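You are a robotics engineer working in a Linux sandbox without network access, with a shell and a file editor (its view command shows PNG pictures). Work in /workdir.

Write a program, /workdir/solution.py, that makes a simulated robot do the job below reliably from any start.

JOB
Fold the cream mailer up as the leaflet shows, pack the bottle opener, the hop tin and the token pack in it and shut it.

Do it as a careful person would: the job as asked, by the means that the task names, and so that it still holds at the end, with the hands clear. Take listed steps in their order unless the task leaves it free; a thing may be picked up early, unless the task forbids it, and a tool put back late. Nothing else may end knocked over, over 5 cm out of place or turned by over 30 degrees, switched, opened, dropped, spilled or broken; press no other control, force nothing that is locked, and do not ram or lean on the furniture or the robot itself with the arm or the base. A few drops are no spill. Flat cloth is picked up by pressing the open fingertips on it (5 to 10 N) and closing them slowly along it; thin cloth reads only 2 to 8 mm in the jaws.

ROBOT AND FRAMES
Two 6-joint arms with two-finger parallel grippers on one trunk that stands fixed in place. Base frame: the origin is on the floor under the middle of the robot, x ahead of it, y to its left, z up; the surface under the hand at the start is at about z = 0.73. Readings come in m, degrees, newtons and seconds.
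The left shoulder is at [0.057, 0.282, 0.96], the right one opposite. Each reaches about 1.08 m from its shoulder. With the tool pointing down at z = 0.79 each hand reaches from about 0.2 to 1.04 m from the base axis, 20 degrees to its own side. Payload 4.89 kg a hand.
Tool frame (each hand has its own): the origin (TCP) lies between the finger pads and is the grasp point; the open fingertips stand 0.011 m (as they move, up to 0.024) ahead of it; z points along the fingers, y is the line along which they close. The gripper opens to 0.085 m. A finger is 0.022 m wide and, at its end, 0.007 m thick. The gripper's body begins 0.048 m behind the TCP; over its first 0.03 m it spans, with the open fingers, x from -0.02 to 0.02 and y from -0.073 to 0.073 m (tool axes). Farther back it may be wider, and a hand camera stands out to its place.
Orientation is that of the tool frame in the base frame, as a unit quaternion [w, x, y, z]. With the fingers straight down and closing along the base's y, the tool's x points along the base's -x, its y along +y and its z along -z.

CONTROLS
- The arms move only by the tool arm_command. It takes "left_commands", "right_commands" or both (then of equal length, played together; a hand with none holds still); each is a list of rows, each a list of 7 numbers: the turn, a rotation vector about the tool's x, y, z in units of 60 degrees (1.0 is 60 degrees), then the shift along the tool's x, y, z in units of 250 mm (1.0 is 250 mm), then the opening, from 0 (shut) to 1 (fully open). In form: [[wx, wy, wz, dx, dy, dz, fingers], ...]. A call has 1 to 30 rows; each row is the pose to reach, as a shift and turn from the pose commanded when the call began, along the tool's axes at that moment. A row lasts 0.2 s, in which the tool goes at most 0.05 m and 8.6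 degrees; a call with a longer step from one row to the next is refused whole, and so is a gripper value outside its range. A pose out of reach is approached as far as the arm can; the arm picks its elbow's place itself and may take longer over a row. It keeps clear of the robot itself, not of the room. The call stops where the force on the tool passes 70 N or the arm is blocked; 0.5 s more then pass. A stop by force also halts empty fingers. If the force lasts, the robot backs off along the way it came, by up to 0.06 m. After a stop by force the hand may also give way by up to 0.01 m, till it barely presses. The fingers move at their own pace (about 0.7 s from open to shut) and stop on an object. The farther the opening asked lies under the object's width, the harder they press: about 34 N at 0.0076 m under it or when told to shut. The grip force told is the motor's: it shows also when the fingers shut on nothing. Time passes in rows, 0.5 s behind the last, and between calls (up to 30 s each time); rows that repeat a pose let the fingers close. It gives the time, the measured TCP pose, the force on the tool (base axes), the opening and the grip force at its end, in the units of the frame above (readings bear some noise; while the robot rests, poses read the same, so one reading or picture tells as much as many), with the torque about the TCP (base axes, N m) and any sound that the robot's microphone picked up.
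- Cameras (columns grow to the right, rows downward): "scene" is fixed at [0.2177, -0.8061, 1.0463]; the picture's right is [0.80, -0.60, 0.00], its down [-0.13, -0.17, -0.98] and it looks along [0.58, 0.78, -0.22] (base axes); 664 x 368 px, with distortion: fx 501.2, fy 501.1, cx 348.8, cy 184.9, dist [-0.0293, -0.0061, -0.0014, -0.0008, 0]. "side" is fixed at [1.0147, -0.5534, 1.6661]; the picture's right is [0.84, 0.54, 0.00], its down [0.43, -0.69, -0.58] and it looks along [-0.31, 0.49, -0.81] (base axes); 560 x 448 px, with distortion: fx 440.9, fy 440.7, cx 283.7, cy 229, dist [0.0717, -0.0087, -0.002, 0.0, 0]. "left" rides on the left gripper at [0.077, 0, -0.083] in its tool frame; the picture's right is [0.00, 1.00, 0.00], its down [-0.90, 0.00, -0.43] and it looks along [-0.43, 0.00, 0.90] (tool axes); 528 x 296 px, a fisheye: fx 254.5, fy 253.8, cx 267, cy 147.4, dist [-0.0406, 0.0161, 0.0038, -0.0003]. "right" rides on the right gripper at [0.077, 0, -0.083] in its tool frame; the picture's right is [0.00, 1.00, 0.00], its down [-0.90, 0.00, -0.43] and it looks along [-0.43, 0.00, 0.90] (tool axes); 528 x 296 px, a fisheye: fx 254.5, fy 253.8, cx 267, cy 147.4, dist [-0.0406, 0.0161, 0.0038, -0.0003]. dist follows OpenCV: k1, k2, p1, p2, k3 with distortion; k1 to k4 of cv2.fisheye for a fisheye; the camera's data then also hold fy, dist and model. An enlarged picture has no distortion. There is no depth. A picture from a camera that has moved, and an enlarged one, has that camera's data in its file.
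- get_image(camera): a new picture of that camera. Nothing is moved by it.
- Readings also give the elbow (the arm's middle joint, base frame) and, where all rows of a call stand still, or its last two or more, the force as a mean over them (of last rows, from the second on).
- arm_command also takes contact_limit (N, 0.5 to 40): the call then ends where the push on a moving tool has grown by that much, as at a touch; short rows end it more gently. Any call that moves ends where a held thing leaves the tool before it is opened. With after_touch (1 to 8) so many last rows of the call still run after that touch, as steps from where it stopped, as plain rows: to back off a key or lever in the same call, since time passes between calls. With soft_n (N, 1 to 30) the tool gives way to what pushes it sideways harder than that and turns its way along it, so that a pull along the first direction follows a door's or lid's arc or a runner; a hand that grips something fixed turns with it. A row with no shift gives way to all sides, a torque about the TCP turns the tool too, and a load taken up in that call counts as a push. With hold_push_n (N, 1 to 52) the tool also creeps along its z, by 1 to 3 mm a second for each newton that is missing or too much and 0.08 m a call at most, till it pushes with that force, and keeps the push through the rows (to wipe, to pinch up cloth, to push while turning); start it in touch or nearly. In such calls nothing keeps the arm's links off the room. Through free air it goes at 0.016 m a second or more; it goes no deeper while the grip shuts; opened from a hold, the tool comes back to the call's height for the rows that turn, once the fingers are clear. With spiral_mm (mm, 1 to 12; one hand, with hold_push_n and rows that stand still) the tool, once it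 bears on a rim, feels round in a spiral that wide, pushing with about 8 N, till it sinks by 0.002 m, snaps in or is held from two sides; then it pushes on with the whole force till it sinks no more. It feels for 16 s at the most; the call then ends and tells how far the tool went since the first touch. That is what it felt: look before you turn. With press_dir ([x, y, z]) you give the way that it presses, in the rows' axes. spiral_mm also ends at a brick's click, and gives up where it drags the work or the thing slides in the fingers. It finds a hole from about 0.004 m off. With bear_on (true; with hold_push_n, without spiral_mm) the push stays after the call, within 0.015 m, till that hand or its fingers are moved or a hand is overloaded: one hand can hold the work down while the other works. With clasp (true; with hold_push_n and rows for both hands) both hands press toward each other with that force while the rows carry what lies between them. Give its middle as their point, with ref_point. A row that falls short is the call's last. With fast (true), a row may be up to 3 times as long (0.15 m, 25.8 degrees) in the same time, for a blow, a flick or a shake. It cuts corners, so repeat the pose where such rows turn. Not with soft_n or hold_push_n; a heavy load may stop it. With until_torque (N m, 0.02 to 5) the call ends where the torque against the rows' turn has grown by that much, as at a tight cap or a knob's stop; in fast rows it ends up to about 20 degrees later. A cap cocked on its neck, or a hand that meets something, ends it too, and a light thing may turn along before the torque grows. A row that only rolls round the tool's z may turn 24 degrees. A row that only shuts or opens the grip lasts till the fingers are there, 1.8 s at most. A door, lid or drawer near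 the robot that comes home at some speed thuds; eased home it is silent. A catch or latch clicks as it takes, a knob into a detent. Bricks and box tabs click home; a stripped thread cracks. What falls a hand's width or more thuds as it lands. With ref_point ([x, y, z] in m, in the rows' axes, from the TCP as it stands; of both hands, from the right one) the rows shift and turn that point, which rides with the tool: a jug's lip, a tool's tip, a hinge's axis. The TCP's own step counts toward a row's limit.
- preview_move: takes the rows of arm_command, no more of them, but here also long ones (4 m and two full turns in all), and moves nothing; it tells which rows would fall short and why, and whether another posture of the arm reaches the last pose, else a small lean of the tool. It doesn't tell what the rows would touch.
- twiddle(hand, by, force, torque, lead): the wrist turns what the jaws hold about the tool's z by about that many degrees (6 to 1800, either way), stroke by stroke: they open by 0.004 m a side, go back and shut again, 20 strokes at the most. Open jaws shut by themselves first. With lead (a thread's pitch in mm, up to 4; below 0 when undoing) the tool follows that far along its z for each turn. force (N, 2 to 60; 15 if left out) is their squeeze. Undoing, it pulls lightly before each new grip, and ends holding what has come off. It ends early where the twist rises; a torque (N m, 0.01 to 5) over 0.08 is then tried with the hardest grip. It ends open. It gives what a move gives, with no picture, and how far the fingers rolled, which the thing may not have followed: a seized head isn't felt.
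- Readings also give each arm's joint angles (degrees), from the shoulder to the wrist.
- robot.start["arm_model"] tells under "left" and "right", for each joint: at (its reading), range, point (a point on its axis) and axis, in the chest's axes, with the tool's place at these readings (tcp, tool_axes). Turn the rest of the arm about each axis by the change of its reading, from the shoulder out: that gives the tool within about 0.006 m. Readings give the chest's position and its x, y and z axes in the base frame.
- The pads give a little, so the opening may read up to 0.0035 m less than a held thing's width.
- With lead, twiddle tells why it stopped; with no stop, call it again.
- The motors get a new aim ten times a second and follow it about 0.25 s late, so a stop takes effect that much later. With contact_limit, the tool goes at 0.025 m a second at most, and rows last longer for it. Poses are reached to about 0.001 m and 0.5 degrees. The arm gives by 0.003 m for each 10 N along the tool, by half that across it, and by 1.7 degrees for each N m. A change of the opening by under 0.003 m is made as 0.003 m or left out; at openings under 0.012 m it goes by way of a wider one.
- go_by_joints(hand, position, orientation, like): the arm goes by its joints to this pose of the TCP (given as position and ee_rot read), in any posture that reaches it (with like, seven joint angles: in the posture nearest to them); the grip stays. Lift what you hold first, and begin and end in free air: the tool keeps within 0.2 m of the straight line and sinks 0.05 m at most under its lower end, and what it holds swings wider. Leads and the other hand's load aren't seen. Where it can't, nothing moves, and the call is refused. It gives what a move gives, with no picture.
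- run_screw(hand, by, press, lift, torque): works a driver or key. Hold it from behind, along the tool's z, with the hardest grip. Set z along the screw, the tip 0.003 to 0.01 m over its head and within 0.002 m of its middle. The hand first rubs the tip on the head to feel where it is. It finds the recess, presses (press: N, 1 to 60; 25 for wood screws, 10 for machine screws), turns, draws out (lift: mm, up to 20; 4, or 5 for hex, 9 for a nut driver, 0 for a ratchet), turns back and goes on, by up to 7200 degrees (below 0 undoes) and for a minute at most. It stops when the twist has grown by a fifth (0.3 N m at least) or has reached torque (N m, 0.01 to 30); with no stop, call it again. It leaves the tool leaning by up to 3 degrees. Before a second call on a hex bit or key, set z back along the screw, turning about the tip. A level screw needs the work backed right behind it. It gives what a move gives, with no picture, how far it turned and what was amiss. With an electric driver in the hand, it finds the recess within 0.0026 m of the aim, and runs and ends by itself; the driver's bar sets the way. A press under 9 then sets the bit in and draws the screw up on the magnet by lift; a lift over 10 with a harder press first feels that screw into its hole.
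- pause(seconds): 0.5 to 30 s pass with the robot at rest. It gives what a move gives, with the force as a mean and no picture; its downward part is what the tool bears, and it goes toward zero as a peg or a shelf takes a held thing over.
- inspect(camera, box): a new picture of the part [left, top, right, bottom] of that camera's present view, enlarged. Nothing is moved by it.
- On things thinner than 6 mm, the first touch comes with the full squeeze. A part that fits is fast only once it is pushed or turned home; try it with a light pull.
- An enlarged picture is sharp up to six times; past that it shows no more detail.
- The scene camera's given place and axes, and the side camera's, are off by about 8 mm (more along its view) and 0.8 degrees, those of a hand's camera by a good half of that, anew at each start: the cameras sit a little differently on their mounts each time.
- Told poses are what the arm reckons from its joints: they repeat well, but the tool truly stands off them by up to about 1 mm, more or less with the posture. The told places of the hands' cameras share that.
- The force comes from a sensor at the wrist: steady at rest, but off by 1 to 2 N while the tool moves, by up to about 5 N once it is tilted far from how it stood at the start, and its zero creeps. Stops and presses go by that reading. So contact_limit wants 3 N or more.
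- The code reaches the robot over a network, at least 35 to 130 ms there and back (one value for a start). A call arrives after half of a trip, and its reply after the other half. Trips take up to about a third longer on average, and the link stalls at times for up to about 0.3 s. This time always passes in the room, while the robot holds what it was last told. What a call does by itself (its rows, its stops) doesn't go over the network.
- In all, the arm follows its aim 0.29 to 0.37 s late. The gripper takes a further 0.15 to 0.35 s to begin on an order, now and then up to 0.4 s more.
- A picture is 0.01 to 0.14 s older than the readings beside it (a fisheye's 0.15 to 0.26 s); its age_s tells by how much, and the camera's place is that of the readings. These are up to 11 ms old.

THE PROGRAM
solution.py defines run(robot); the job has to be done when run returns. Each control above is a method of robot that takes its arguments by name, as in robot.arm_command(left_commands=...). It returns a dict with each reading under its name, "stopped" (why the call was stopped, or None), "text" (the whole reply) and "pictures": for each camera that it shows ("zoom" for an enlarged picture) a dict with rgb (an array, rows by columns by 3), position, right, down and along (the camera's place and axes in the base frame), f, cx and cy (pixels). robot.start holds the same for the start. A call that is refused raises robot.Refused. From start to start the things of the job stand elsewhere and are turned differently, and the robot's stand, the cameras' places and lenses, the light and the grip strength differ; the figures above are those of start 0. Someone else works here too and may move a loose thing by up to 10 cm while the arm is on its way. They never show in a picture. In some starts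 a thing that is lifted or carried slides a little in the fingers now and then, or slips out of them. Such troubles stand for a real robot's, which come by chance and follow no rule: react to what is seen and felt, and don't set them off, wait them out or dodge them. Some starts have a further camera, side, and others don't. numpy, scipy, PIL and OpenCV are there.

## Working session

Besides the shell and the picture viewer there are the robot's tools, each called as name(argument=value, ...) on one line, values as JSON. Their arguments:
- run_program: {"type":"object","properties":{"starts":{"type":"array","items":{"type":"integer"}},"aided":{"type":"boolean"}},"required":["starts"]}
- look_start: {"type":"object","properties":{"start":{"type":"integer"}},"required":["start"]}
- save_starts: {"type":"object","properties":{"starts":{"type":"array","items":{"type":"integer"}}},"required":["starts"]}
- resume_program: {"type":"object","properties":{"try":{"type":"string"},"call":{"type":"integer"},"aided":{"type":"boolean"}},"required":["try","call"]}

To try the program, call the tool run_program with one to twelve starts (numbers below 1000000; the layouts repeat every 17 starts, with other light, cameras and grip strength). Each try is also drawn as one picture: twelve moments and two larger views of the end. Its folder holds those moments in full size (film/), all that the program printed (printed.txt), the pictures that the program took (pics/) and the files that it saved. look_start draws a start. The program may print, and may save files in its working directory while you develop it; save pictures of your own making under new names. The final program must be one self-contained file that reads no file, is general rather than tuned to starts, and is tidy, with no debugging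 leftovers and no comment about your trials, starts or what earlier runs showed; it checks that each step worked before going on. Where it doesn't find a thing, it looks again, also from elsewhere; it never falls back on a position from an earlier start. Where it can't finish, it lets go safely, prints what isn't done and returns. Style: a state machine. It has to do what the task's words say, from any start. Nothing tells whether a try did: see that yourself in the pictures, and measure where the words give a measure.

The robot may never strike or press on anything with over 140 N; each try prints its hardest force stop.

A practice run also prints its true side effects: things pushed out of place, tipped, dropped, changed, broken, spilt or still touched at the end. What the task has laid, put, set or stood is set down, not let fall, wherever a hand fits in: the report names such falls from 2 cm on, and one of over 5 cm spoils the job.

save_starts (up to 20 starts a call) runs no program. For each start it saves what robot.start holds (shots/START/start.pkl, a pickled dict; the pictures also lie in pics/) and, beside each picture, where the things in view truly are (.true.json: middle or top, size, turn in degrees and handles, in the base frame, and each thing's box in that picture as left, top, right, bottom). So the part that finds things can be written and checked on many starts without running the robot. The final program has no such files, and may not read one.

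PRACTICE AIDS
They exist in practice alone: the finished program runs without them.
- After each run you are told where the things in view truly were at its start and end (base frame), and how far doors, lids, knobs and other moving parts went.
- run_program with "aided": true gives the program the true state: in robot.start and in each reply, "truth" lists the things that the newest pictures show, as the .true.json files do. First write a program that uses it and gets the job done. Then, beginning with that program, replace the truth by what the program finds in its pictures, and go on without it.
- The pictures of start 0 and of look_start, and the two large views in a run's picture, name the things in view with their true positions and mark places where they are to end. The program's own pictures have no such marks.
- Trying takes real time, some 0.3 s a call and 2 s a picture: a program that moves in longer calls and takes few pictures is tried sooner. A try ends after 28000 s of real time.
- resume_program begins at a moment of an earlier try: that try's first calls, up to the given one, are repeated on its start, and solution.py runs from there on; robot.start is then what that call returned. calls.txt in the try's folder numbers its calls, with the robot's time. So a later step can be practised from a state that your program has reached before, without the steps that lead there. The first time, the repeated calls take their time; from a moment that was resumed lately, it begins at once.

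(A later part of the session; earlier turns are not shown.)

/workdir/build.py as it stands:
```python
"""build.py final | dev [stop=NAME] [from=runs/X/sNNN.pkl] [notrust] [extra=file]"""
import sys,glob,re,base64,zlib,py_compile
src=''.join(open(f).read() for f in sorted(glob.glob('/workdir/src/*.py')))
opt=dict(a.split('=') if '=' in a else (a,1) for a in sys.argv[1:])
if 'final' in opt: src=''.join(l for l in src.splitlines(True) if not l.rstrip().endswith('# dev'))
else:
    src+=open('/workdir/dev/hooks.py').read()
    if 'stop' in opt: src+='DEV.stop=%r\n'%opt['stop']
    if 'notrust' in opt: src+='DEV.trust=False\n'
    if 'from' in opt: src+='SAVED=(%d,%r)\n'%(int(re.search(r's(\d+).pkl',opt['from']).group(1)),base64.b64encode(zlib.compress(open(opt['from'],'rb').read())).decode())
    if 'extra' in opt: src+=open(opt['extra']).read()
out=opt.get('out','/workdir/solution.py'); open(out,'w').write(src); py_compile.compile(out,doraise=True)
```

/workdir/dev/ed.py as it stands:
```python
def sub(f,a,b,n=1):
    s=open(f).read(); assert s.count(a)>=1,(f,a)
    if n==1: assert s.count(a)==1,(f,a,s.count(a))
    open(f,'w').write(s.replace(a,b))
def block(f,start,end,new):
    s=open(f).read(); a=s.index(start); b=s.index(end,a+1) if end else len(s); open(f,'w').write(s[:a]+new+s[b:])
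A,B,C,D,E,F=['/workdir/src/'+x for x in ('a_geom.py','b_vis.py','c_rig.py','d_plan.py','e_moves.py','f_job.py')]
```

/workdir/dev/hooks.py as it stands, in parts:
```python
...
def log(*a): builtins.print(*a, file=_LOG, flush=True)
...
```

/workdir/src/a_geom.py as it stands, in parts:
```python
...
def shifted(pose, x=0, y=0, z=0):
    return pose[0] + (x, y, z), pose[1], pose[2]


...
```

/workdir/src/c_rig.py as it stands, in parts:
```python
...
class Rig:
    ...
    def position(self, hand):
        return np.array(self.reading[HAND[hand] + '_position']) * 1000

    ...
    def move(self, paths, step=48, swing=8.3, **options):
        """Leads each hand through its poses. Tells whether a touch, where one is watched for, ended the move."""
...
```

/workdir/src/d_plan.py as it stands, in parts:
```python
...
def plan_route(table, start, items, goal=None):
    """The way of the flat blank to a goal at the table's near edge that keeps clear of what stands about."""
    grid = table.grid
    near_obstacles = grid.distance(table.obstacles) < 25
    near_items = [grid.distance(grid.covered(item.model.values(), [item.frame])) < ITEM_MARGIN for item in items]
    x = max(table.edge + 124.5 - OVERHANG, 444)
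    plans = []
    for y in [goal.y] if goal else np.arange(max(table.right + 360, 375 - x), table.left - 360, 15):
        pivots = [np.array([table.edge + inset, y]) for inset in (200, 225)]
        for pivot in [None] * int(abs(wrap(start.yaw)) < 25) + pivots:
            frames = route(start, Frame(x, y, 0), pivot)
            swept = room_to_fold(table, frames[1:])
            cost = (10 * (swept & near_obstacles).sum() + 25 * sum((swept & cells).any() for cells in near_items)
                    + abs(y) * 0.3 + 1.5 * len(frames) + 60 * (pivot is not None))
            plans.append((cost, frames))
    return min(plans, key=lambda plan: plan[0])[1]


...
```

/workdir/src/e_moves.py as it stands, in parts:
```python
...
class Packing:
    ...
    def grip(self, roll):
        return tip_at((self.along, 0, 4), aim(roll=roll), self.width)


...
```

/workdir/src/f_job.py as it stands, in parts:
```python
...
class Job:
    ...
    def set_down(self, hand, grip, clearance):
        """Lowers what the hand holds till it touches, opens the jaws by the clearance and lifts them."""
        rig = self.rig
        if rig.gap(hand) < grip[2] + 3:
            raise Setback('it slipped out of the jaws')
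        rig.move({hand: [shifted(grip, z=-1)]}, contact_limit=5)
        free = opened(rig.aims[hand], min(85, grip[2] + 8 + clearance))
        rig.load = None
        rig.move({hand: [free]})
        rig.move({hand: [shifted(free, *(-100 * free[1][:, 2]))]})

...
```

```bash
cd /workdir && grep -v -E "^[0-9]+ t[0-9]+ (look|spot|pinch|slide_box|release_box|crease)" runs/039*/log.txt | cut -c1-150 | head -90
```

```text
=== 223 pack ('hop tin',)
224 t394 pick_up:1369 | eFL=90 oL=90 tL=87 iL=92 eFR=90 eBR=90 oR=90 tR=87 iR=92 | 567,4,1,0 t0 | L0,0,0 R0,0,0 o0.0/0.0 
   item hop tin err [-0.8 -0.5 -0. ] 0.79 [0.55]  
227 t398 pick_up:1373 | B=89 | 567,4,1,0 t0 | L0,0,0 R0,0,0 o82.2/0.0 
228 t400 pick_up:1374 |  | 567,4,1,0 t0 | L0,0,0 R0,0,0 o82.2/0.0 
229 t402 pick_up:1377 |  | 567,4,1,0 t0 | L0,0,0 R0,0,0 o53.9/0.0 
230 t403 pack:1404 |  | 567,4,1,0 t0 | L0,0,0 R0,0,0 o53.9/0.0 
231 t407 pack:1405 | F=89 | 567,4,1,0 t0 | L0,0,0 R0,0,0 o53.9/0.0 
232 t409 set_down:1388 |  | 567,4,1,0 t0 | L0,0,0 R0,0,0 o53.9/0.0 
233 t410 set_down:1391 |  | 567,4,1,0 t0 | L0,0,0 R0,0,0 o60.5/0.0 
234 t412 set_down:1392 |  | 567,4,1,0 t0 | L0,0,0 R0,0,0 o60.5/0.0 
235 t414 pack:1408 |  | 567,4,1,0 t0 | L0,0,0 R0,0,0 o0.0/0.0 
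TRACK 0.61 (0.7s)  err -0.6 -0.1 -0.1 F=89-1 B=89+0
   item bottle opener err [-1.8 -2.2 -1.9] 0.54 [0.59] [38.1 -0.4 12. ] yaw -89 tilt 0
   item hop tin err [-1.2 -0.7  0. ] 0.75 [0.69] [-16.9  33.5  12. ] yaw -7 tilt 0
=== 238 push_home ('hop tin',)
239 t419 push_home:1429 |  | 567,4,1,0 t0 | L0,0,0 R0,0,0 o0.0/0.0 
240 t421 push_home:1430 |  | 567,4,1,0 t0 | L0,0,0 R0,0,0 o0.0/0.0 
241 t422 push_home:1432 |  | 567,4,1,0 t0 | L0,0,0 R0,0,0 o0.0/0.0 
242 t424 push_home:1433 |  | 567,4,1,0 t0 | L0,0,0 R0,0,0 o0.0/0.0 
TRACK 0.60 (0.7s)  err -0.8 -0.1 -0.2 F=89-1 B=89+0
   item bottle opener err [-1.7 -1.6 -1.9] 0.53 [0.57] [38.3 -0.3 12. ] yaw -89 tilt 0
   item hop tin err [-1.1 -0.6  0. ] 0.69 [0.63] [-16.9  57.5  12. ] yaw -7 tilt 0
=== 245 pack ('token pack',)
246 t429 pick_up:1369 |  | 567,4,1,0 t0 | L0,0,0 R0,0,0 o0.0/0.0 
   item token pack err [-1.4 -0.  -0.5] 0.86 [0.71]  
249 t433 pick_up:1373 |  | 567,4,1,0 t0 | L0,0,0 R0,0,0 o0.0/85.3 
250 t435 pick_up:1374 |  | 567,4,1,0 t0 | L0,0,0 R0,0,0 o0.0/85.3 
251 t437 pick_up:1377 |  | 567,4,1,0 t0 | L0,0,0 R0,0,0 o0.0/74.7 
252 t438 pack:1404 |  | 567,4,1,0 t0 | L0,0,0 R0,0,0 o0.0/74.7 
253 t442 pack:1405 |  | 567,4,1,0 t0 | L0,0,0 R0,0,0 o0.0/74.7 
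254 t444 set_down:1388 |  | 567,4,1,0 t0 | L0,0,0 R0,0,0 o0.0/74.7 stopped in row 1 (right hand): the force on the tool changed by as much as was aske
255 t445 set_down:1391 |  | 567,4,1,0 t0 | L0,0,0 R0,0,0 o0.0/80.9 
256 t447 set_down:1392 |  | 567,4,1,0 t0 | L0,0,0 R-1,0,0 o0.0/80.9 
257 t448 pack:1408 |  | 567,4,1,0 t0 | L0,0,0 R0,0,0 o0.0/0.0 
TRACK 0.63 (0.7s)  err -0.7 -0.2 -0.1 F=89-1 B=89+0
   item bottle opener err [-1.4 -2.4 -0.5] 0.54 [0.61] [38.2 -0.2 12. ] yaw -89 tilt 0
   item hop tin err [-1.  -0.9  0. ] 0.71 [0.61] [-17.   57.7  12. ] yaw -7 tilt 0
   item token pack err [-2.5 -0.8  0.4] 0.87 [0.68] [-19.8 -26.3  12. ] yaw -89 tilt 0
=== 260 crease_flap ()
TRACK 0.59 (0.8s)  err -0.6 -0.3 -0.1 F=89-1 B=89+1
   item bottle opener err [-1.7 -2.5  0.4] 0.49 [0.63] [38.1 -0.1 12. ] yaw -89 tilt 0
   item hop tin err [-0.7  0.1  0. ] 0.71 [0.63] [-17.   56.8  12. ] yaw -7 tilt 0
   item token pack err [-3.2 -0.6  0.6] 0.86 [0.7] [-18.9 -26.2  12. ] yaw -89 tilt 0
=== 273 crease_wing (1,)
TRACK 0.59 (1.0s)  err 0.1 -0.8 -0.1 F=89-1 B=89-0 wL=91+1
   item bottle opener err [-0.9 -2.2  0.6] 0.41 [0.61] [37.4  0.4 12. ] yaw -89 tilt 0
   item hop tin err [-1.2 -0.4  0. ] 0.72 [0.62] [-16.7  57.3  12. ] yaw -7 tilt 0
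   item token pack err [-2.2 -0.4  0.9] 0.84 [0.69] [-19.5 -26.7  12. ] yaw -89 tilt 0
=== 285 crease_wing (-1,)
TRACK 0.58 (1.0s)  err -1.2 -0.5 -0.3 F=89-0 B=89-1 wR=93+0
   item bottle opener err [-2.  -1.2 -0.1] 0.43 [0.62] [38.7  0.2 12. ] yaw -89 tilt 0
   item hop tin err [-1.2 -0.1  0. ] 0.72 [0.62] [-16.6  56.9  12. ] yaw -7 tilt 0
   item token pack err [-3.4 -0.8  0.4] 0.85 [0.69] [-18.2 -26.1  12. ] yaw -89 tilt 0
=== 297 shut_lid ()
298 t546 shut_lid:1473 |  | 567,4,1,0 t0 | L0,1,3 R-1,0,0 o0.0/75.3 
299 t548 shut_lid:1475 |  | 566,4,1,0 t0 | L0,1,3 R0,0,0 o0.0/75.3 
300 t551 shut_lid:1477 | lid=2 | 566,4,1,0 t0 | L0,1,2 R0,0,0 o0.0/75.3 
301 t553 shut_lid:1478 | B=91 lid=33 flap=78 | 566,4,1,0 t0 | L0,1,2 R-1,-2,3 o0.0/75.6 
302 t555 shut_lid:1482 | lid=42 flap=87 | 567,4,1,0 t0 | L0,1,2 R-1,0,3 o0.0/60.1 
303 t556 shut_lid:1482 | lid=47 flap=99 | 567,4,1,0 t0 | L1,0,2 R-2,0,3 o0.0/54.2 
304 t558 shut_lid:1482 | lid=50 flap=110 | 567,4,1,0 t0 | L1,1,3 R-2,-1,3 o0.0/47.1 
305 t559 shut_lid:1482 | lid=55 flap=116 | 567,4,1,0 t0 | L1,1,2 R-3,-2,5 o0.0/44.3 
306 t561 shut_lid:1482 | lid=60 | 567,4,1,0 t0 | L1,1,2 R-2,-1,5 o0.0/45.9 
307 t562 shut_lid:1482 | lid=64 flap=111 | 567,4,1,0 t0 | L1,1,2 R-3,0,5 o0.0/50.8 
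308 t564 shut_lid:1484 | flap=104 | 561,5,1,0 t0 | L0,1,3 R0,-1,2 o0.0/70.7 
309 t565 shut_lid:1486 | lid=69 | 561,5,1,1 t0 | L0,1,2 R0,-1,3 o0.0/70.7 
310 t566 shut_lid:1486 | lid=76 flap=100 | 561,5,1,1 t0 | L0,1,2 R0,0,3 o0.0/70.7 
311 t567 shut_lid:1486 | lid=83 flap=96 | 561,5,1,1 t0 | L0,0,2 R-1,0,2 o0.0/70.7 
312 t568 shut_lid:1486 | lid=88 flap=92 | 561,5,1,1 t0 | L0,1,3 R0,0,3 o0.0/70.4 
313 t569 shut_lid:1488 |  | 561,5,1,1 t0 | L0,0,2 R0,0,0 o0.0/70.4 
314 t574 shut_lid:1490 | lid=91 flap=88 | 561,5,1,1 t0 | L0,1,2 R0,-1,4 o0.0/0.0 
315 t578 shut_lid:1491 |  | 561,5,1,1 t0 | L0,0,2 R0,-1,5 o0.0/0.0 
316 t582 shut_lid:1492 |  | 561,5,1,1 t0 | L0,0,0 R0,0,0 o0.0/0.0 
TRACK 0.60 (0.4s)  err -5.5 -0.6 -0.5 lid=91-1
=== 319 None ()
##  The mailer is folded, packed and shut.
END F=89 B=91 lid=91 flap=88 eFL=90 eBL=90 oL=90 tL=87 iL=92 wL=91 eFR=90 eBR=90 oR=90 tR=87 iR=92 wR=93
```

```bash
cd /workdir && cat > /tmp/e.py <<'EOF'
exec(open('/workdir/dev/ed.py').read())
sub(D,"""    plans = []
    for y in [goal.y] if goal else np.arange(max(table.right + 360, 375 - x), table.left - 360, 15):
""","""    rightmost = max(table.right + 360, 375 - x)
    plans = []
    for y in [goal.y] if goal else np.arange(rightmost, max(table.left - 360, rightmost + 1), 15):
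""")
sub(F,"""        rig.move({hand: [shifted(grip, z=-1)]}, contact_limit=5)
""","""        rig.move({hand: [shifted(grip, z=-1)]}, contact_limit=5)
        log('   set down %.1f' % (rig.position(hand)[2] - grip[0][2]))  # dev
""")
EOF
python3 /tmp/e.py; python3 build.py dev notrust; cat dev/brief.py
```

```text
"""brief.py runNNN [-v]: one block per try: states, setbacks, worst tracking errors, big forces"""
import sys,glob,re
for f in sorted(glob.glob('/workdir/runs/%s*/log.txt'%sys.argv[1])):
    out=[];big={};errs=[];fn=''
    for l in open(f):
        l=l.rstrip()
        if l.startswith('==='):
            m=l.split(None,3); out.append(m[1]+':'+''.join(w[:4] for w in m[2].split('_'))+re.sub(r"[(),']|bottle |token |hop ",'',m[3]))
        elif l.startswith('##'): out.append('['+l[4:110]+']')
        elif l.startswith('END'): out.append('\n   '+l)
        elif l.startswith('TRACK'):
            m=re.match(r'TRACK ([\d.]+) \S+ +err (\S+) (\S+) (\S+)(.*)',l)
            if not m:
                m=re.match(r'TRACK ([\d.]+)',l)
                if not m or float(m.group(1))<.48: out.append('{'+l[:14]+'}')
                continue
            bad=[k for k in m.group(5).split() if k[0] not in "ti" and abs(int(re.search(r"[+-]\d+$",k).group(0)))>4]
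            if float(m.group(1))<.48 or max(abs(float(m.group(2))),abs(float(m.group(3))))>3 or abs(float(m.group(4)))>1.5 or bad: out.append('{%s %s,%s,%s %s}'%(*m.groups()[:4],' '.join(bad)))
        elif l.startswith('   item') and 'err' in l:
            e=[float(x) for x in re.search(r'err \[(.*?)\]',l).group(1).split()]
            if 'tilt' in l: errs.append(l)
            if len(l.split('  '))and max(map(abs,e))>(4 if 'tilt' in l else 12): out.append('<%s %s>'%(l.split()[2],e))
        else:
            m=re.match(r'(\d+) t\d+ (\S+) .*L(\S+) R(\S+) o',l)
            if m:
                F=max(sum(float(x)**2 for x in m.group(k).split(','))**.5 for k in (3,4))
                if F>38: big[m.group(2)]=max(big.get(m.group(2),0),int(F))
                if re.search("thud|crack",l) or "left the" in l and not re.search("side|lid",m.group(2)): out.append('!%s %s!'%(m.group(1),l[m.end():][8:70]))
    print(f.split('/')[3],' '.join(out),'\n   forces',big,' '.join(re.sub(r'.*?(\w+) err.*(\[.*\] yaw \S+ tilt \S+)',r'\1\2',e) for e in errs[-3:]))
```

run_program(starts=[221,223,224,225,226,227,228,231,232,236], aided=true)

```text
start 221: the program ran to its end; ended at 542 s after 282 calls; force stops 0; side effects: none; picture: runs/040_start221/film.png
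truly, at the start (base frame, m): cream mailer middle [0.806, -0.091, 0.731], turned 43.0 degrees; bottle opener middle [0.862, 0.229, 0.739], turned -94.0 degrees; cream mailer inside top [0.803, -0.088, 0.733], turned 43.0 degrees; hop tin middle [0.66, 0.359, 0.739], turned -175.0 degrees; token pack middle [0.735, -0.421, 0.739], turned 179.0 degrees; cream mailer tuck flap middle [0.622, 0.109, 0.731], turned to -0.0 degrees (shut 90.0, open 0.0); cream mailer right lid wing middle [0.766, 0.123, 0.731], turned to 0.0 degrees (shut 90.0, open 0.0); cream mailer lid middle [0.681, 0.045, 0.731], turned to -0.0 degrees (shut 90.0, open 0.0); cream mailer left inner wall middle [0.656, -0.229, 0.731], turned to 0.0 degrees (shut 90.0, open 0.0); cream mailer left wall top middle [0.681, -0.206, 0.731], turned to 0.0 degrees (shut 90.0, open 0.0); cream mailer right back ear middle [0.838, 0.062, 0.731], turned to 0.0 degrees (shut 90.0, open 0.0); cream mailer left outer wall middle [0.707, -0.183, 0.731], turned to 0.0 degrees (shut 90.0, open 0.0); cream mailer back wall middle [0.743, -0.023, 0.731], turned to -0.0 degrees (shut 90.0, open 0.0); cream mailer left lid wing middle [0.596, -0.033, 0.731], turned to 0.0 degrees (shut 90.0, open 0.0); cream mailer left front ear middle [0.774, -0.245, 0.731], turned to -0.0 degrees (shut 90.0, open 0.0); cream mailer left back ear middle [0.65, -0.11, 0.731], turned to 0.0 degrees (shut 90.0, open 0.0)
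truly, at the end (base frame, m): cream mailer middle [0.608, -0.09, 0.731], turned -90.0 degrees; bottle opener middle [0.646, -0.09, 0.742], turned -90.0 degrees; cream mailer inside top [0.612, -0.09, 0.733], turned -90.0 degrees; hop tin middle [0.59, -0.03, 0.742], turned -170.0 degrees; token pack middle [0.587, -0.115, 0.742], turned 90.0 degrees; cream mailer left wall top middle [0.607, 0.011, 0.795], turned to 86.1 degrees (shut 90.0, open 0.0); cream mailer right wall top middle [0.608, -0.19, 0.795], turned to 87.2 degrees (shut 90.0, open 0.0); cream mailer right front ear middle [0.574, -0.19, 0.762], turned to 89.5 degrees (shut 90.0, open 0.0); cream mailer left front ear middle [0.573, 0.01, 0.762], turned to 89.5 degrees (shut 90.0, open 0.0); cream mailer left lid wing middle [0.607, 0.002, 0.769], turned to 90.5 degrees (shut 90.0, open 0.0); cream mailer right lid wing middle [0.608, -0.181, 0.769], turned to 91.4 degrees (shut 90.0, open 0.0); cream mailer right outer wall middle [0.608, -0.193, 0.763], turned to 89.6 degrees (shut 90.0, open 0.0); cream mailer left outer wall middle [0.607, 0.014, 0.763], turned to 89.6 degrees (shut 90.0, open 0.0); cream mailer left inner wall middle [0.607, 0.007, 0.764], turned to 93.2 degrees (shut 90.0, open 0.0); cream mailer right inner wall middle [0.608, -0.186, 0.764], turned to 92.2 degrees (shut 90.0, open 0.0); cream mailer left back ear middle [0.641, 0.011, 0.761], turned to 89.6 degrees (shut 90.0, open 0.0)
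truly, parts that move: cream mailer tuck flap turns from 90 (shut) to 0 (open) degrees: -0 at the start, -0 to 116.3 on the way, 88.6 at the end; cream mailer right lid wing turns from 90 (shut) to 0 (open) degrees: 0 at the start, 0 to 161.3 on the way, 91.4 at the end; cream mailer lid turns from 90 (shut) to 0 (open) degrees: -0 at the start, -6 to 91 on the way, 91 at the end; cream mailer left inner wall turns from 90 (shut) to 0 (open) degrees: 0 at the start, 0 to 104.8 on the way, 93.2 at the end; cream mailer left wall top turns from 90 (shut) to 0 (open) degrees: 0 at the start, -0.3 to 99.3 on the way, 86.1 at the end; cream mailer right back ear turns from 90 (shut) to 0 (open) degrees: 0 at the start, -48 to 142.8 on the way, 89.5 at the end; cream mailer left outer wall turns from 90 (shut) to 0 (open) degrees: 0 at the start, -0.1 to 90.4 on the way, 89.6 at the end; cream mailer back wall turns from 90 (shut) to 0 (open) degrees: -0 at the start, -0.4 to 153 on the way, 91.2 at the end
The mailer is folded, packed and shut.

start 223: the program ran to its end; ended at 612 s after 321 calls; force stops 0; side effects: none; picture: runs/040_start223/film.png
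truly, at the start (base frame, m): cream mailer middle [0.74, 0.153, 0.731], turned 63.0 degrees; bottle opener middle [0.65, 0.462, 0.739], turned -67.0 degrees; cream mailer inside top [0.736, 0.155, 0.733], turned 63.0 degrees; hop tin middle [0.837, 0.443, 0.739], turned -170.0 degrees; token pack middle [0.97, -0.199, 0.739], turned -109.0 degrees; cream mailer left inner wall middle [0.649, -0.03, 0.731], turned to 0.0 degrees (shut 90.0, open 0.0); cream mailer left wall top middle [0.664, 0.001, 0.731], turned to 0.0 degrees (shut 90.0, open 0.0); cream mailer left back ear middle [0.601, 0.08, 0.731], turned to 0.0 degrees (shut 90.0, open 0.0); cream mailer left outer wall middle [0.68, 0.032, 0.731], turned to 0.0 degrees (shut 90.0, open 0.0); cream mailer right lid wing middle [0.626, 0.339, 0.731], turned to 0.0 degrees (shut 90.0, open 0.0); cream mailer left lid wing middle [0.523, 0.133, 0.731], turned to 0.0 degrees (shut 90.0, open 0.0); cream mailer right back ear middle [0.715, 0.308, 0.731], turned to 0.0 degrees (shut 90.0, open 0.0); cream mailer left front ear middle [0.765, -0.002, 0.731], turned to -0.0 degrees (shut 90.0, open 0.0); cream mailer tuck flap middle [0.496, 0.275, 0.731], turned to -0.0 degrees (shut 90.0, open 0.0); cream mailer lid middle [0.575, 0.235, 0.731], turned to -0.0 degrees (shut 90.0, open 0.0); cream mailer right inner wall middle [0.831, 0.336, 0.731], turned to 0.0 degrees (shut 90.0, open 0.0)
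truly, at the end (base frame, m): cream mailer middle [0.661, -0.018, 0.731], turned -89.0 degrees; bottle opener middle [0.698, -0.016, 0.742], turned -89.0 degrees; cream mailer inside top [0.665, -0.018, 0.733], turned -89.0 degrees; hop tin middle [0.643, 0.043, 0.742], turned -170.0 degrees; token pack middle [0.643, -0.045, 0.742], turned -89.0 degrees; cream mailer left wall top middle [0.659, 0.082, 0.795], turned to 86.8 degrees (shut 90.0, open 0.0); cream mailer right wall top middle [0.663, -0.118, 0.794], turned to 91.1 degrees (shut 90.0, open 0.0); cream mailer right front ear middle [0.629, -0.119, 0.762], turned to 89.5 degrees (shut 90.0, open 0.0); cream mailer left front ear middle [0.624, 0.081, 0.762], turned to 89.5 degrees (shut 90.0, open 0.0); cream mailer left lid wing middle [0.659, 0.074, 0.769], turned to 89.7 degrees (shut 90.0, open 0.0); cream mailer right lid wing middle [0.663, -0.11, 0.769], turned to 91.1 degrees (shut 90.0, open 0.0); cream mailer left outer wall middle [0.659, 0.085, 0.763], turned to 89.6 degrees (shut 90.0, open 0.0); cream mailer right outer wall middle [0.663, -0.122, 0.763], turned to 89.6 degrees (shut 90.0, open 0.0); cream mailer left inner wall middle [0.659, 0.078, 0.764], turned to 92.6 degrees (shut 90.0, open 0.0); cream mailer right inner wall middle [0.663, -0.115, 0.763], turned to 88.3 degrees (shut 90.0, open 0.0); cream mailer left back ear middle [0.692, 0.083, 0.761], turned to 89.6 degrees (shut 90.0, open 0.0)
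truly, parts that move: cream mailer left inner wall turns from 90 (shut) to 0 (open) degrees: 0 at the start, 0 to 99.8 on the way, 92.6 at the end; cream mailer left wall top turns from 90 (shut) to 0 (open) degrees: 0 at the start, -0.9 to 99 on the way, 86.8 at the end; cream mailer left back ear turns from 90 (shut) to 0 (open) degrees: 0 at the start, -48.5 to 145 on the way, 89.6 at the end; cream mailer left outer wall turns from 90 (shut) to 0 (open) degrees: 0 at the start, -0.1 to 90.4 on the way, 89.6 at the end; cream mailer right lid wing turns from 90 (shut) to 0 (open) degrees: 0 at the start, 0 to 161 on the way, 91.1 at the end; cream mailer left lid wing turns from 90 (shut) to 0 (open) degrees: 0 at the start, 0 to 157.6 on the way, 89.7 at the end; cream mailer right back ear turns from 90 (shut) to 0 (open) degrees: 0 at the start, -48.5 to 142.7 on the way, 89.5 at the end; cream mailer left front ear turns from 90 (shut) to 0 (open) degrees: -0 at the start, -11.3 to 141.7 on the way, 89.5 at the end
pack ['bottle opener']: the jaws missed it
The mailer is folded, packed and shut.

start 224: the program ran to its end; ended at 599 s after 308 calls; force stops 0; side effects: none; picture: runs/040_start224/film.png
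truly, at the start (base frame, m): cream mailer middle [0.56, -0.003, 0.731], turned 42.0 degrees; bottle opener middle [0.562, 0.434, 0.739], turned -75.0 degrees; cream mailer inside top [0.557, 0.0, 0.733], turned 42.0 degrees; hop tin middle [0.674, 0.498, 0.739], turned 59.0 degrees; token pack middle [0.629, -0.288, 0.739], turned -67.0 degrees; cream mailer front wall middle [0.623, -0.071, 0.731], turned to 0.0 degrees (shut 90.0, open 0.0); cream mailer left front ear middle [0.528, -0.156, 0.731], turned to -0.0 degrees (shut 90.0, open 0.0); cream mailer right lid wing middle [0.52, 0.212, 0.731], turned to 0.0 degrees (shut 90.0, open 0.0); cream mailer right front ear middle [0.716, 0.016, 0.731], turned to -0.0 degrees (shut 90.0, open 0.0); cream mailer right back ear middle [0.592, 0.151, 0.731], turned to 0.0 degrees (shut 90.0, open 0.0); cream mailer left outer wall middle [0.46, -0.094, 0.731], turned to 0.0 degrees (shut 90.0, open 0.0); cream mailer tuck flap middle [0.377, 0.198, 0.731], turned to -0.0 degrees (shut 90.0, open 0.0); cream mailer left wall top middle [0.435, -0.117, 0.731], turned to 0.0 degrees (shut 90.0, open 0.0); cream mailer right outer wall middle [0.66, 0.088, 0.731], turned to 0.0 degrees (shut 90.0, open 0.0); cream mailer lid middle [0.436, 0.134, 0.731], turned to -0.0 degrees (shut 90.0, open 0.0); cream mailer left inner wall middle [0.409, -0.14, 0.731], turned to 0.0 degrees (shut 90.0, open 0.0)
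truly, at the end (base frame, m): cream mailer middle [0.555, -0.041, 0.731], turned -89.0 degrees; bottle opener middle [0.594, -0.04, 0.742], turned -89.0 degrees; cream mailer inside top [0.559, -0.041, 0.733], turned -89.0 degrees; hop tin middle [0.536, 0.017, 0.742], turned 64.0 degrees; token pack middle [0.537, -0.069, 0.742], turned -89.0 degrees; cream mailer left wall top middle [0.553, 0.059, 0.795], turned to 89.1 degrees (shut 90.0, open 0.0); cream mailer right wall top middle [0.558, -0.141, 0.794], turned to 90.6 degrees (shut 90.0, open 0.0); cream mailer left front ear middle [0.519, 0.058, 0.762], turned to 89.5 degrees (shut 90.0, open 0.0); cream mailer right front ear middle [0.523, -0.142, 0.762], turned to 89.5 degrees (shut 90.0, open 0.0); cream mailer left lid wing middle [0.553, 0.05, 0.769], turned to 91.5 degrees (shut 90.0, open 0.0); cream mailer left outer wall middle [0.553, 0.062, 0.763], turned to 89.6 degrees (shut 90.0, open 0.0); cream mailer right lid wing middle [0.558, -0.132, 0.769], turned to 92.1 degrees (shut 90.0, open 0.0); cream mailer right outer wall middle [0.558, -0.145, 0.763], turned to 89.6 degrees (shut 90.0, open 0.0); cream mailer left inner wall middle [0.553, 0.055, 0.764], turned to 90.2 degrees (shut 90.0, open 0.0); cream mailer right inner wall middle [0.558, -0.137, 0.763], turned to 88.8 degrees (shut 90.0, open 0.0); cream mailer left back ear middle [0.586, 0.06, 0.761], turned to 89.6 degrees (shut 90.0, open 0.0)
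truly, parts that move: cream mailer front wall turns from 90 (shut) to 0 (open) degrees: 0 at the start, 0 to 141.8 on the way, 89.2 at the end; cream mailer left front ear turns from 90 (shut) to 0 (open) degrees: -0 at the start, -14.4 to 145.2 on the way, 89.5 at the end; cream mailer right lid wing turns from 90 (shut) to 0 (open) degrees: 0 at the start, 0 to 161.9 on the way, 92.1 at the end; cream mailer right front ear turns from 90 (shut) to 0 (open) degrees: -0 at the start, -14.4 to 143.9 on the way, 89.5 at the end; cream mailer right back ear turns from 90 (shut) to 0 (open) degrees: 0 at the start, -51.2 to 144.4 on the way, 89.5 at the end; cream mailer left outer wall turns from 90 (shut) to 0 (open) degrees: 0 at the start, -0.1 to 90.4 on the way, 89.6 at the end; cream mailer tuck flap turns from 90 (shut) to 0 (open) degrees: -0 at the start, -0 to 119 on the way, 88.6 at the end; cream mailer left wall top turns from 90 (shut) to 0 (open) degrees: 0 at the start, -0.1 to 99.3 on the way, 89.1 at the end
The mailer is folded, packed and shut.

start 225: the program ran to its end; ended at 174 s after 132 calls; force stops 0; side effects: none; picture: runs/040_start225/film.png
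truly, at the start (base frame, m): cream mailer middle [0.79, 0.266, 0.731], turned 152.0 degrees; bottle opener middle [0.807, 0.569, 0.739], turned -4.0 degrees; cream mailer inside top [0.788, 0.263, 0.733], turned 152.0 degrees; hop tin middle [0.845, 0.476, 0.739], turned 173.0 degrees; token pack middle [0.887, -0.203, 0.739], turned 37.0 degrees; cream mailer tuck flap middle [0.664, 0.025, 0.731], turned to -0.0 degrees (shut 90.0, open 0.0); cream mailer lid middle [0.704, 0.103, 0.731], turned to -0.0 degrees (shut 90.0, open 0.0); cream mailer left lid wing middle [0.806, 0.049, 0.731], turned to 0.0 degrees (shut 90.0, open 0.0); cream mailer right lid wing middle [0.601, 0.155, 0.731], turned to 0.0 degrees (shut 90.0, open 0.0); cream mailer right inner wall middle [0.609, 0.361, 0.731], turned to 0.0 degrees (shut 90.0, open 0.0); cream mailer back wall middle [0.746, 0.184, 0.731], turned to -0.0 degrees (shut 90.0, open 0.0); cream mailer right wall top middle [0.639, 0.345, 0.731], turned to 0.0 degrees (shut 90.0, open 0.0); cream mailer left back ear middle [0.86, 0.126, 0.731], turned to 0.0 degrees (shut 90.0, open 0.0); cream mailer right outer wall middle [0.67, 0.329, 0.731], turned to 0.0 degrees (shut 90.0, open 0.0); cream mailer right front ear middle [0.719, 0.407, 0.731], turned to -0.0 degrees (shut 90.0, open 0.0); cream mailer right back ear middle [0.634, 0.244, 0.731], turned to 0.0 degrees (shut 90.0, open 0.0)
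truly, at the end (base frame, m): cream mailer middle [0.63, -0.012, 0.732], turned -94.0 degrees; bottle opener middle [0.807, 0.569, 0.739], turned -4.0 degrees; cream mailer inside top [0.634, -0.012, 0.733], turned -94.0 degrees; hop tin middle [0.845, 0.476, 0.739], turned 173.0 degrees; token pack middle [0.89, -0.365, 0.739], turned 43.0 degrees; cream mailer right wall top middle [0.618, -0.181, 0.732], turned to -0.1 degrees (shut 90.0, open 0.0); cream mailer left wall top middle [0.642, 0.158, 0.732], turned to -0.1 degrees (shut 90.0, open 0.0); cream mailer right inner wall middle [0.615, -0.216, 0.732], turned to 0.1 degrees (shut 90.0, open 0.0); cream mailer right outer wall middle [0.62, -0.147, 0.732], turned to 0.0 degrees (shut 90.0, open 0.0); cream mailer left outer wall middle [0.64, 0.123, 0.732], turned to -0.0 degrees (shut 90.0, open 0.0); cream mailer left inner wall middle [0.644, 0.192, 0.732], turned to 0.1 degrees (shut 90.0, open 0.0); cream mailer left front ear middle [0.548, 0.122, 0.732], turned to 0.1 degrees (shut 90.0, open 0.0); cream mailer right front ear middle [0.529, -0.132, 0.731], turned to 0.0 degrees (shut 90.0, open 0.0); cream mailer right back ear middle [0.712, -0.145, 0.732], turned to 0.0 degrees (shut 90.0, open 0.0); cream mailer left back ear middle [0.731, 0.109, 0.732], turned to 0.1 degrees (shut 90.0, open 0.0); cream mailer front wall middle [0.537, -0.005, 0.731], turned to -0.1 degrees (shut 90.0, open 0.0)
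truly, parts that move: cream mailer tuck flap turns from 90 (shut) to 0 (open) degrees: -0 at the start, -0 to -0 on the way, 0 at the end; cream mailer lid turns from 90 (shut) to 0 (open) degrees: -0 at the start, -0 to 0.1 on the way, 0 at the end; cream mailer left lid wing turns from 90 (shut) to 0 (open) degrees: 0 at the start, 0 to 0.1 on the way, 0.1 at the end; cream mailer right lid wing turns from 90 (shut) to 0 (open) degrees: 0 at the start, -0.1 to 0.1 on the way, 0.1 at the end; cream mailer right inner wall turns from 90 (shut) to 0 (open) degrees: 0 at the start, 0 to 0.1 on the way, 0.1 at the end; cream mailer back wall turns from 90 (shut) to 0 (open) degrees: -0 at the start, -0 to 0.1 on the way, 0 at the end; cream mailer right wall top turns from 90 (shut) to 0 (open) degrees: 0 at the start, -0.1 to 0 on the way, -0.1 at the end; cream mailer left back ear turns from 90 (shut) to 0 (open) degrees: 0 at the start, 0 to 0.1 on the way, 0.1 at the end
clear_away ['token pack']: the jaws missed it
align_blank []: the fingers cannot get at the blank
align_blank []: the fingers cannot get at the blank
align_blank []: the fingers cannot get at the blank
align_blank []: the fingers cannot get at the blank
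align_blank []: the fingers cannot get at the blank
align_blank []: the fingers cannot get at the blank
align_blank []: the fingers cannot get at the blank
align_blank []: the fingers cannot get at the blank
align_blank []: the fingers cannot get at the blank
Not done: folding the mailer, packing the bottle opener, packing the hop tin, packing the token pack, shutting the lid

start 226: the program ran to its end; ended at 604 s after 323 calls; force stops 0; side effects: none; picture: runs/040_start226/film.png
truly, at the start (base frame, m): cream mailer middle [0.607, -0.006, 0.731], turned -107.0 degrees; bottle opener middle [0.546, 0.314, 0.739], turned -37.0 degrees; cream mailer inside top [0.611, -0.007, 0.733], turned -107.0 degrees; hop tin middle [0.664, 0.386, 0.739], turned 82.0 degrees; token pack middle [0.641, -0.401, 0.739], turned -175.0 degrees; cream mailer right back ear middle [0.658, -0.155, 0.731], turned to 0.0 degrees (shut 90.0, open 0.0); cream mailer right wall top middle [0.558, -0.169, 0.731], turned to 0.0 degrees (shut 90.0, open 0.0); cream mailer right outer wall middle [0.568, -0.136, 0.731], turned to 0.0 degrees (shut 90.0, open 0.0); cream mailer right inner wall middle [0.548, -0.202, 0.731], turned to 0.0 degrees (shut 90.0, open 0.0); cream mailer right lid wing middle [0.751, -0.17, 0.731], turned to 0.0 degrees (shut 90.0, open 0.0); cream mailer back wall middle [0.696, -0.033, 0.731], turned to -0.0 degrees (shut 90.0, open 0.0); cream mailer right front ear middle [0.482, -0.102, 0.731], turned to -0.0 degrees (shut 90.0, open 0.0); cream mailer lid middle [0.783, -0.06, 0.731], turned to -0.0 degrees (shut 90.0, open 0.0); cream mailer left inner wall middle [0.666, 0.189, 0.731], turned to 0.0 degrees (shut 90.0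, open 0.0); cream mailer front wall middle [0.518, 0.02, 0.731], turned to 0.0 degrees (shut 90.0, open 0.0); cream mailer left wall top middle [0.656, 0.156, 0.731], turned to 0.0 degrees (shut 90.0, open 0.0)
truly, at the end (base frame, m): cream mailer middle [0.57, 0.028, 0.731], turned -89.0 degrees; bottle opener middle [0.609, 0.03, 0.742], turned -89.0 degrees; cream mailer inside top [0.574, 0.028, 0.733], turned -89.0 degrees; hop tin middle [0.554, 0.086, 0.742], turned 82.0 degrees; token pack middle [0.551, 0.0, 0.742], turned -89.0 degrees; cream mailer left wall top middle [0.568, 0.128, 0.795], turned to 87.1 degrees (shut 90.0, open 0.0); cream mailer right wall top middle [0.571, -0.072, 0.795], turned to 86.5 degrees (shut 90.0, open 0.0); cream mailer right front ear middle [0.537, -0.073, 0.762], turned to 89.5 degrees (shut 90.0, open 0.0); cream mailer left front ear middle [0.534, 0.127, 0.762], turned to 89.5 degrees (shut 90.0, open 0.0); cream mailer right lid wing middle [0.571, -0.064, 0.769], turned to 91.0 degrees (shut 90.0, open 0.0); cream mailer left lid wing middle [0.569, 0.119, 0.769], turned to 91.6 degrees (shut 90.0, open 0.0); cream mailer left outer wall middle [0.568, 0.131, 0.763], turned to 89.6 degrees (shut 90.0, open 0.0); cream mailer right outer wall middle [0.571, -0.076, 0.763], turned to 89.6 degrees (shut 90.0, open 0.0); cream mailer left inner wall middle [0.568, 0.124, 0.764], turned to 92.3 degrees (shut 90.0, open 0.0); cream mailer right inner wall middle [0.571, -0.069, 0.764], turned to 92.8 degrees (shut 90.0, open 0.0); cream mailer left back ear middle [0.602, 0.128, 0.761], turned to 89.6 degrees (shut 90.0, open 0.0)
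truly, parts that move: cream mailer right back ear turns from 90 (shut) to 0 (open) degrees: 0 at the start, -47.8 to 145.6 on the way, 89.5 at the end; cream mailer right wall top turns from 90 (shut) to 0 (open) degrees: 0 at the start, 0 to 99.5 on the way, 86.5 at the end; cream mailer right outer wall turns from 90 (shut) to 0 (open) degrees: 0 at the start, 0 to 90.4 on the way, 89.6 at the end; cream mailer right inner wall turns from 90 (shut) to 0 (open) degrees: 0 at the start, -0.1 to 98.1 on the way, 92.8 at the end; cream mailer right lid wing turns from 90 (shut) to 0 (open) degrees: 0 at the start, 0 to 160.7 on the way, 91 at the end; cream mailer back wall turns from 90 (shut) to 0 (open) degrees: -0 at the start, -0.4 to 153 on the way, 91.2 at the end; cream mailer right front ear turns from 90 (shut) to 0 (open) degrees: -0 at the start, -13.7 to 142.8 on the way, 89.5 at the end; cream mailer lid turns from 90 (shut) to 0 (open) degrees: -0 at the start, -5 to 91 on the way, 91 at the end
clear_away ['hop tin']: the jaws missed it
The mailer is folded, packed and shut.

start 227: the program ran to its end; ended at 540 s after 285 calls; force stops 0; side effects: none; picture: runs/040_start227/film.png
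truly, at the start (base frame, m): cream mailer middle [0.656, -0.008, 0.731], turned -102.0 degrees; bottle opener middle [0.634, 0.326, 0.739], turned -9.0 degrees; cream mailer inside top [0.66, -0.009, 0.733], turned -102.0 degrees; hop tin middle [0.783, 0.359, 0.739], turned -113.0 degrees; token pack middle [0.737, -0.275, 0.739], turned -65.0 degrees; cream mailer right wall top middle [0.619, -0.174, 0.731], turned to 0.0 degrees (shut 90.0, open 0.0); cream mailer right inner wall middle [0.612, -0.207, 0.731], turned to 0.0 degrees (shut 90.0, open 0.0); cream mailer right outer wall middle [0.626, -0.14, 0.731], turned to 0.0 degrees (shut 90.0, open 0.0); cream mailer right back ear middle [0.718, -0.152, 0.731], turned to 0.0 degrees (shut 90.0, open 0.0); cream mailer right front ear middle [0.539, -0.112, 0.731], turned to -0.0 degrees (shut 90.0, open 0.0); cream mailer left inner wall middle [0.7, 0.191, 0.731], turned to 0.0 degrees (shut 90.0, open 0.0); leaflet middle [0.95, 0.337, 0.863], turned -92.0 degrees; cream mailer left wall top middle [0.692, 0.158, 0.731], turned to 0.0 degrees (shut 90.0, open 0.0); cream mailer right lid wing middle [0.812, -0.161, 0.731], turned to 0.0 degrees (shut 90.0, open 0.0); cream mailer back wall middle [0.747, -0.028, 0.731], turned to -0.0 degrees (shut 90.0, open 0.0); cream mailer left outer wall middle [0.685, 0.124, 0.731], turned to 0.0 degrees (shut 90.0, open 0.0)
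truly, at the end (base frame, m): cream mailer middle [0.559, 0.006, 0.731], turned -89.0 degrees; bottle opener middle [0.595, 0.005, 0.742], turned -89.0 degrees; cream mailer inside top [0.563, 0.006, 0.733], turned -89.0 degrees; hop tin middle [0.542, 0.065, 0.742], turned -115.0 degrees; token pack middle [0.54, -0.022, 0.742], turned -88.0 degrees; cream mailer left wall top middle [0.557, 0.106, 0.795], turned to 86.5 degrees (shut 90.0, open 0.0); cream mailer right wall top middle [0.562, -0.094, 0.795], turned to 84.5 degrees (shut 90.0, open 0.0); cream mailer left front ear middle [0.523, 0.105, 0.762], turned to 89.5 degrees (shut 90.0, open 0.0); cream mailer right front ear middle [0.528, -0.095, 0.762], turned to 89.5 degrees (shut 90.0, open 0.0); cream mailer left lid wing middle [0.557, 0.098, 0.769], turned to 91.0 degrees (shut 90.0, open 0.0); cream mailer left outer wall middle [0.557, 0.11, 0.763], turned to 89.6 degrees (shut 90.0, open 0.0); cream mailer right lid wing middle [0.562, -0.085, 0.769], turned to 91.4 degrees (shut 90.0, open 0.0); cream mailer left inner wall middle [0.557, 0.102, 0.764], turned to 92.8 degrees (shut 90.0, open 0.0); cream mailer right outer wall middle [0.562, -0.097, 0.763], turned to 89.6 degrees (shut 90.0, open 0.0); cream mailer right inner wall middle [0.562, -0.09, 0.764], turned to 94.8 degrees (shut 90.0, open 0.0); cream mailer left back ear middle [0.59, 0.107, 0.761], turned to 89.6 degrees (shut 90.0, open 0.0)
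truly, parts that move: cream mailer right wall top turns from 90 (shut) to 0 (open) degrees: 0 at the start, 0 to 99.5 on the way, 84.5 at the end; cream mailer right inner wall turns from 90 (shut) to 0 (open) degrees: 0 at the start, 0 to 108.9 on the way, 94.8 at the end; cream mailer right outer wall turns from 90 (shut) to 0 (open) degrees: 0 at the start, 0 to 90.4 on the way, 89.6 at the end; cream mailer right back ear turns from 90 (shut) to 0 (open) degrees: 0 at the start, -48.6 to 144 on the way, 89.5 at the end; cream mailer right front ear turns from 90 (shut) to 0 (open) degrees: -0 at the start, -8.5 to 144.5 on the way, 89.5 at the end; cream mailer left inner wall turns from 90 (shut) to 0 (open) degrees: 0 at the start, 0 to 109.4 on the way, 92.8 at the end; cream mailer left wall top turns from 90 (shut) to 0 (open) degrees: 0 at the start, -0.6 to 99.1 on the way, 86.5 at the end; cream mailer right lid wing turns from 90 (shut) to 0 (open) degrees: 0 at the start, 0 to 161.1 on the way, 91.4 at the end
The mailer is folded, packed and shut.

start 228: the program ran to its end; ended at 590 s after 310 calls; force stops 0; side effects: none; picture: runs/040_start228/film.png
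truly, at the start (base frame, m): cream mailer middle [0.687, 0.038, 0.731], turned -134.0 degrees; bottle opener middle [0.69, 0.38, 0.739], turned 91.0 degrees; cream mailer inside top [0.69, 0.035, 0.733], turned -134.0 degrees; hop tin middle [0.808, 0.316, 0.739], turned -44.0 degrees; token pack middle [0.67, -0.349, 0.739], turned -160.0 degrees; cream mailer right inner wall middle [0.544, -0.108, 0.731], turned to 0.0 degrees (shut 90.0, open 0.0); cream mailer left front ear middle [0.711, 0.193, 0.731], turned to -0.0 degrees (shut 90.0, open 0.0); cream mailer right wall top middle [0.568, -0.084, 0.731], turned to 0.0 degrees (shut 90.0, open 0.0); cream mailer right back ear middle [0.664, -0.118, 0.731], turned to 0.0 degrees (shut 90.0, open 0.0); cream mailer right outer wall middle [0.593, -0.059, 0.731], turned to 0.0 degrees (shut 90.0, open 0.0); cream mailer right lid wing middle [0.739, -0.175, 0.731], turned to 0.0 degrees (shut 90.0, open 0.0); cream mailer front wall middle [0.621, 0.103, 0.731], turned to 0.0 degrees (shut 90.0, open 0.0); cream mailer right front ear middle [0.533, 0.011, 0.731], turned to -0.0 degrees (shut 90.0, open 0.0); cream mailer back wall middle [0.754, -0.028, 0.731], turned to -0.0 degrees (shut 90.0, open 0.0); cream mailer left outer wall middle [0.782, 0.134, 0.731], turned to 0.0 degrees (shut 90.0, open 0.0); cream mailer left wall top middle [0.806, 0.159, 0.731], turned to 0.0 degrees (shut 90.0, open 0.0)
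truly, at the end (base frame, m): cream mailer middle [0.614, 0.002, 0.731], turned -89.0 degrees; bottle opener middle [0.653, 0.005, 0.742], turned -89.0 degrees; cream mailer inside top [0.618, 0.002, 0.733], turned -89.0 degrees; hop tin middle [0.596, 0.062, 0.742], turned -43.0 degrees; token pack middle [0.597, -0.025, 0.742], turned -89.0 degrees; cream mailer left wall top middle [0.613, 0.102, 0.795], turned to 88.3 degrees (shut 90.0, open 0.0); cream mailer right wall top middle [0.616, -0.098, 0.795], turned to 89.2 degrees (shut 90.0, open 0.0); cream mailer right front ear middle [0.582, -0.098, 0.762], turned to 89.5 degrees (shut 90.0, open 0.0); cream mailer left front ear middle [0.578, 0.102, 0.762], turned to 89.5 degrees (shut 90.0, open 0.0); cream mailer left lid wing middle [0.613, 0.094, 0.769], turned to 91.4 degrees (shut 90.0, open 0.0); cream mailer right lid wing middle [0.616, -0.089, 0.769], turned to 91.9 degrees (shut 90.0, open 0.0); cream mailer left outer wall middle [0.613, 0.106, 0.763], turned to 89.6 degrees (shut 90.0, open 0.0); cream mailer right outer wall middle [0.616, -0.101, 0.763], turned to 89.6 degrees (shut 90.0, open 0.0); cream mailer left inner wall middle [0.613, 0.099, 0.764], turned to 91.1 degrees (shut 90.0, open 0.0); cream mailer right inner wall middle [0.616, -0.094, 0.764], turned to 90.2 degrees (shut 90.0, open 0.0); cream mailer left back ear middle [0.646, 0.103, 0.761], turned to 89.6 degrees (shut 90.0, open 0.0)
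truly, parts that move: cream mailer right inner wall turns from 90 (shut) to 0 (open) degrees: 0 at the start, 0 to 108.3 on the way, 90.2 at the end; cream mailer left front ear turns from 90 (shut) to 0 (open) degrees: -0 at the start, -10.7 to 142.9 on the way, 89.5 at the end; cream mailer right wall top turns from 90 (shut) to 0 (open) degrees: 0 at the start, 0 to 99.6 on the way, 89.2 at the end; cream mailer right back ear turns from 90 (shut) to 0 (open) degrees: 0 at the start, -48.5 to 142.7 on the way, 89.5 at the end; cream mailer right outer wall turns from 90 (shut) to 0 (open) degrees: 0 at the start, 0 to 90.4 on the way, 89.6 at the end; cream mailer right lid wing turns from 90 (shut) to 0 (open) degrees: 0 at the start, 0 to 160.7 on the way, 91.9 at the end; cream mailer front wall turns from 90 (shut) to 0 (open) degrees: 0 at the start, 0 to 140 on the way, 89.2 at the end; cream mailer right front ear turns from 90 (shut) to 0 (open) degrees: -0 at the start, -10.7 to 143.5 on the way, 89.5 at the end
The mailer is folded, packed and shut.

start 231: the program ran to its end; ended at 579 s after 309 calls; force stops 0; side effects: none; picture: runs/040_start231/film.png
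truly, at the start (base frame, m): cream mailer middle [0.541, 0.013, 0.731], turned -143.0 degrees; bottle opener middle [0.64, 0.315, 0.739], turned 101.0 degrees; cream mailer inside top [0.544, 0.01, 0.733], turned -143.0 degrees; hop tin middle [0.412, 0.289, 0.739], turned 101.0 degrees; token pack middle [0.595, -0.328, 0.739], turned 28.0 degrees; cream mailer right lid wing middle [0.562, -0.205, 0.731], turned to 0.0 degrees (shut 90.0, open 0.0); leaflet middle [0.887, 0.227, 0.863], turned -91.0 degrees; cream mailer right back ear middle [0.496, -0.137, 0.731], turned to 0.0 degrees (shut 90.0, open 0.0); cream mailer lid middle [0.653, -0.134, 0.731], turned to -0.0 degrees (shut 90.0, open 0.0); cream mailer tuck flap middle [0.706, -0.204, 0.731], turned to -0.0 degrees (shut 90.0, open 0.0); cream mailer back wall middle [0.598, -0.061, 0.731], turned to -0.0 degrees (shut 90.0, open 0.0); cream mailer left inner wall middle [0.704, 0.137, 0.731], turned to 0.0 degrees (shut 90.0, open 0.0); cream mailer left front ear middle [0.587, 0.163, 0.731], turned to -0.0 degrees (shut 90.0, open 0.0); cream mailer right outer wall middle [0.434, -0.069, 0.731], turned to 0.0 degrees (shut 90.0, open 0.0); cream mailer right wall top middle [0.406, -0.09, 0.731], turned to 0.0 degrees (shut 90.0, open 0.0); cream mailer left wall top middle [0.677, 0.116, 0.731], turned to 0.0 degrees (shut 90.0, open 0.0)
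truly, at the end (base frame, m): cream mailer middle [0.556, -0.071, 0.731], turned -88.0 degrees; bottle opener middle [0.595, -0.072, 0.742], turned -88.0 degrees; cream mailer inside top [0.56, -0.071, 0.733], turned -88.0 degrees; hop tin middle [0.537, -0.013, 0.742], turned 102.0 degrees; token pack middle [0.541, -0.099, 0.742], turned 91.0 degrees; cream mailer left wall top middle [0.553, 0.029, 0.795], turned to 86.1 degrees (shut 90.0, open 0.0); cream mailer right wall top middle [0.559, -0.171, 0.795], turned to 89.9 degrees (shut 90.0, open 0.0); cream mailer right front ear middle [0.525, -0.172, 0.762], turned to 89.5 degrees (shut 90.0, open 0.0); cream mailer left front ear middle [0.519, 0.028, 0.762], turned to 89.5 degrees (shut 90.0, open 0.0); cream mailer left lid wing middle [0.554, 0.02, 0.769], turned to 92.0 degrees (shut 90.0, open 0.0); cream mailer right lid wing middle [0.559, -0.162, 0.769], turned to 92.3 degrees (shut 90.0, open 0.0); cream mailer left outer wall middle [0.553, 0.033, 0.763], turned to 89.6 degrees (shut 90.0, open 0.0); cream mailer right outer wall middle [0.559, -0.174, 0.763], turned to 89.6 degrees (shut 90.0, open 0.0); cream mailer left inner wall middle [0.553, 0.025, 0.764], turned to 93.2 degrees (shut 90.0, open 0.0); cream mailer right inner wall middle [0.559, -0.167, 0.764], turned to 89.5 degrees (shut 90.0, open 0.0); cream mailer left back ear middle [0.586, 0.03, 0.761], turned to 89.6 degrees (shut 90.0, open 0.0)
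truly, parts that move: cream mailer right lid wing turns from 90 (shut) to 0 (open) degrees: 0 at the start, 0 to 162.4 on the way, 92.3 at the end; cream mailer right back ear turns from 90 (shut) to 0 (open) degrees: 0 at the start, -49.1 to 142.7 on the way, 89.5 at the end; cream mailer lid turns from 90 (shut) to 0 (open) degrees: -0 at the start, -5.4 to 91 on the way, 91 at the end; cream mailer tuck flap turns from 90 (shut) to 0 (open) degrees: -0 at the start, -0 to 115.9 on the way, 88.6 at the end; cream mailer back wall turns from 90 (shut) to 0 (open) degrees: -0 at the start, -0.4 to 153.3 on the way, 91.2 at the end; cream mailer left inner wall turns from 90 (shut) to 0 (open) degrees: 0 at the start, 0 to 109.1 on the way, 93.2 at the end; cream mailer left front ear turns from 90 (shut) to 0 (open) degrees: -0 at the start, -12.6 to 144 on the way, 89.5 at the end; cream mailer right outer wall turns from 90 (shut) to 0 (open) degrees: 0 at the start, 0 to 90.4 on the way, 89.6 at the end
The mailer is folded, packed and shut.

start 232: the program ran to its end; ended at 587 s after 309 calls; force stops 0; side effects: none; picture: runs/040_start232/film.png
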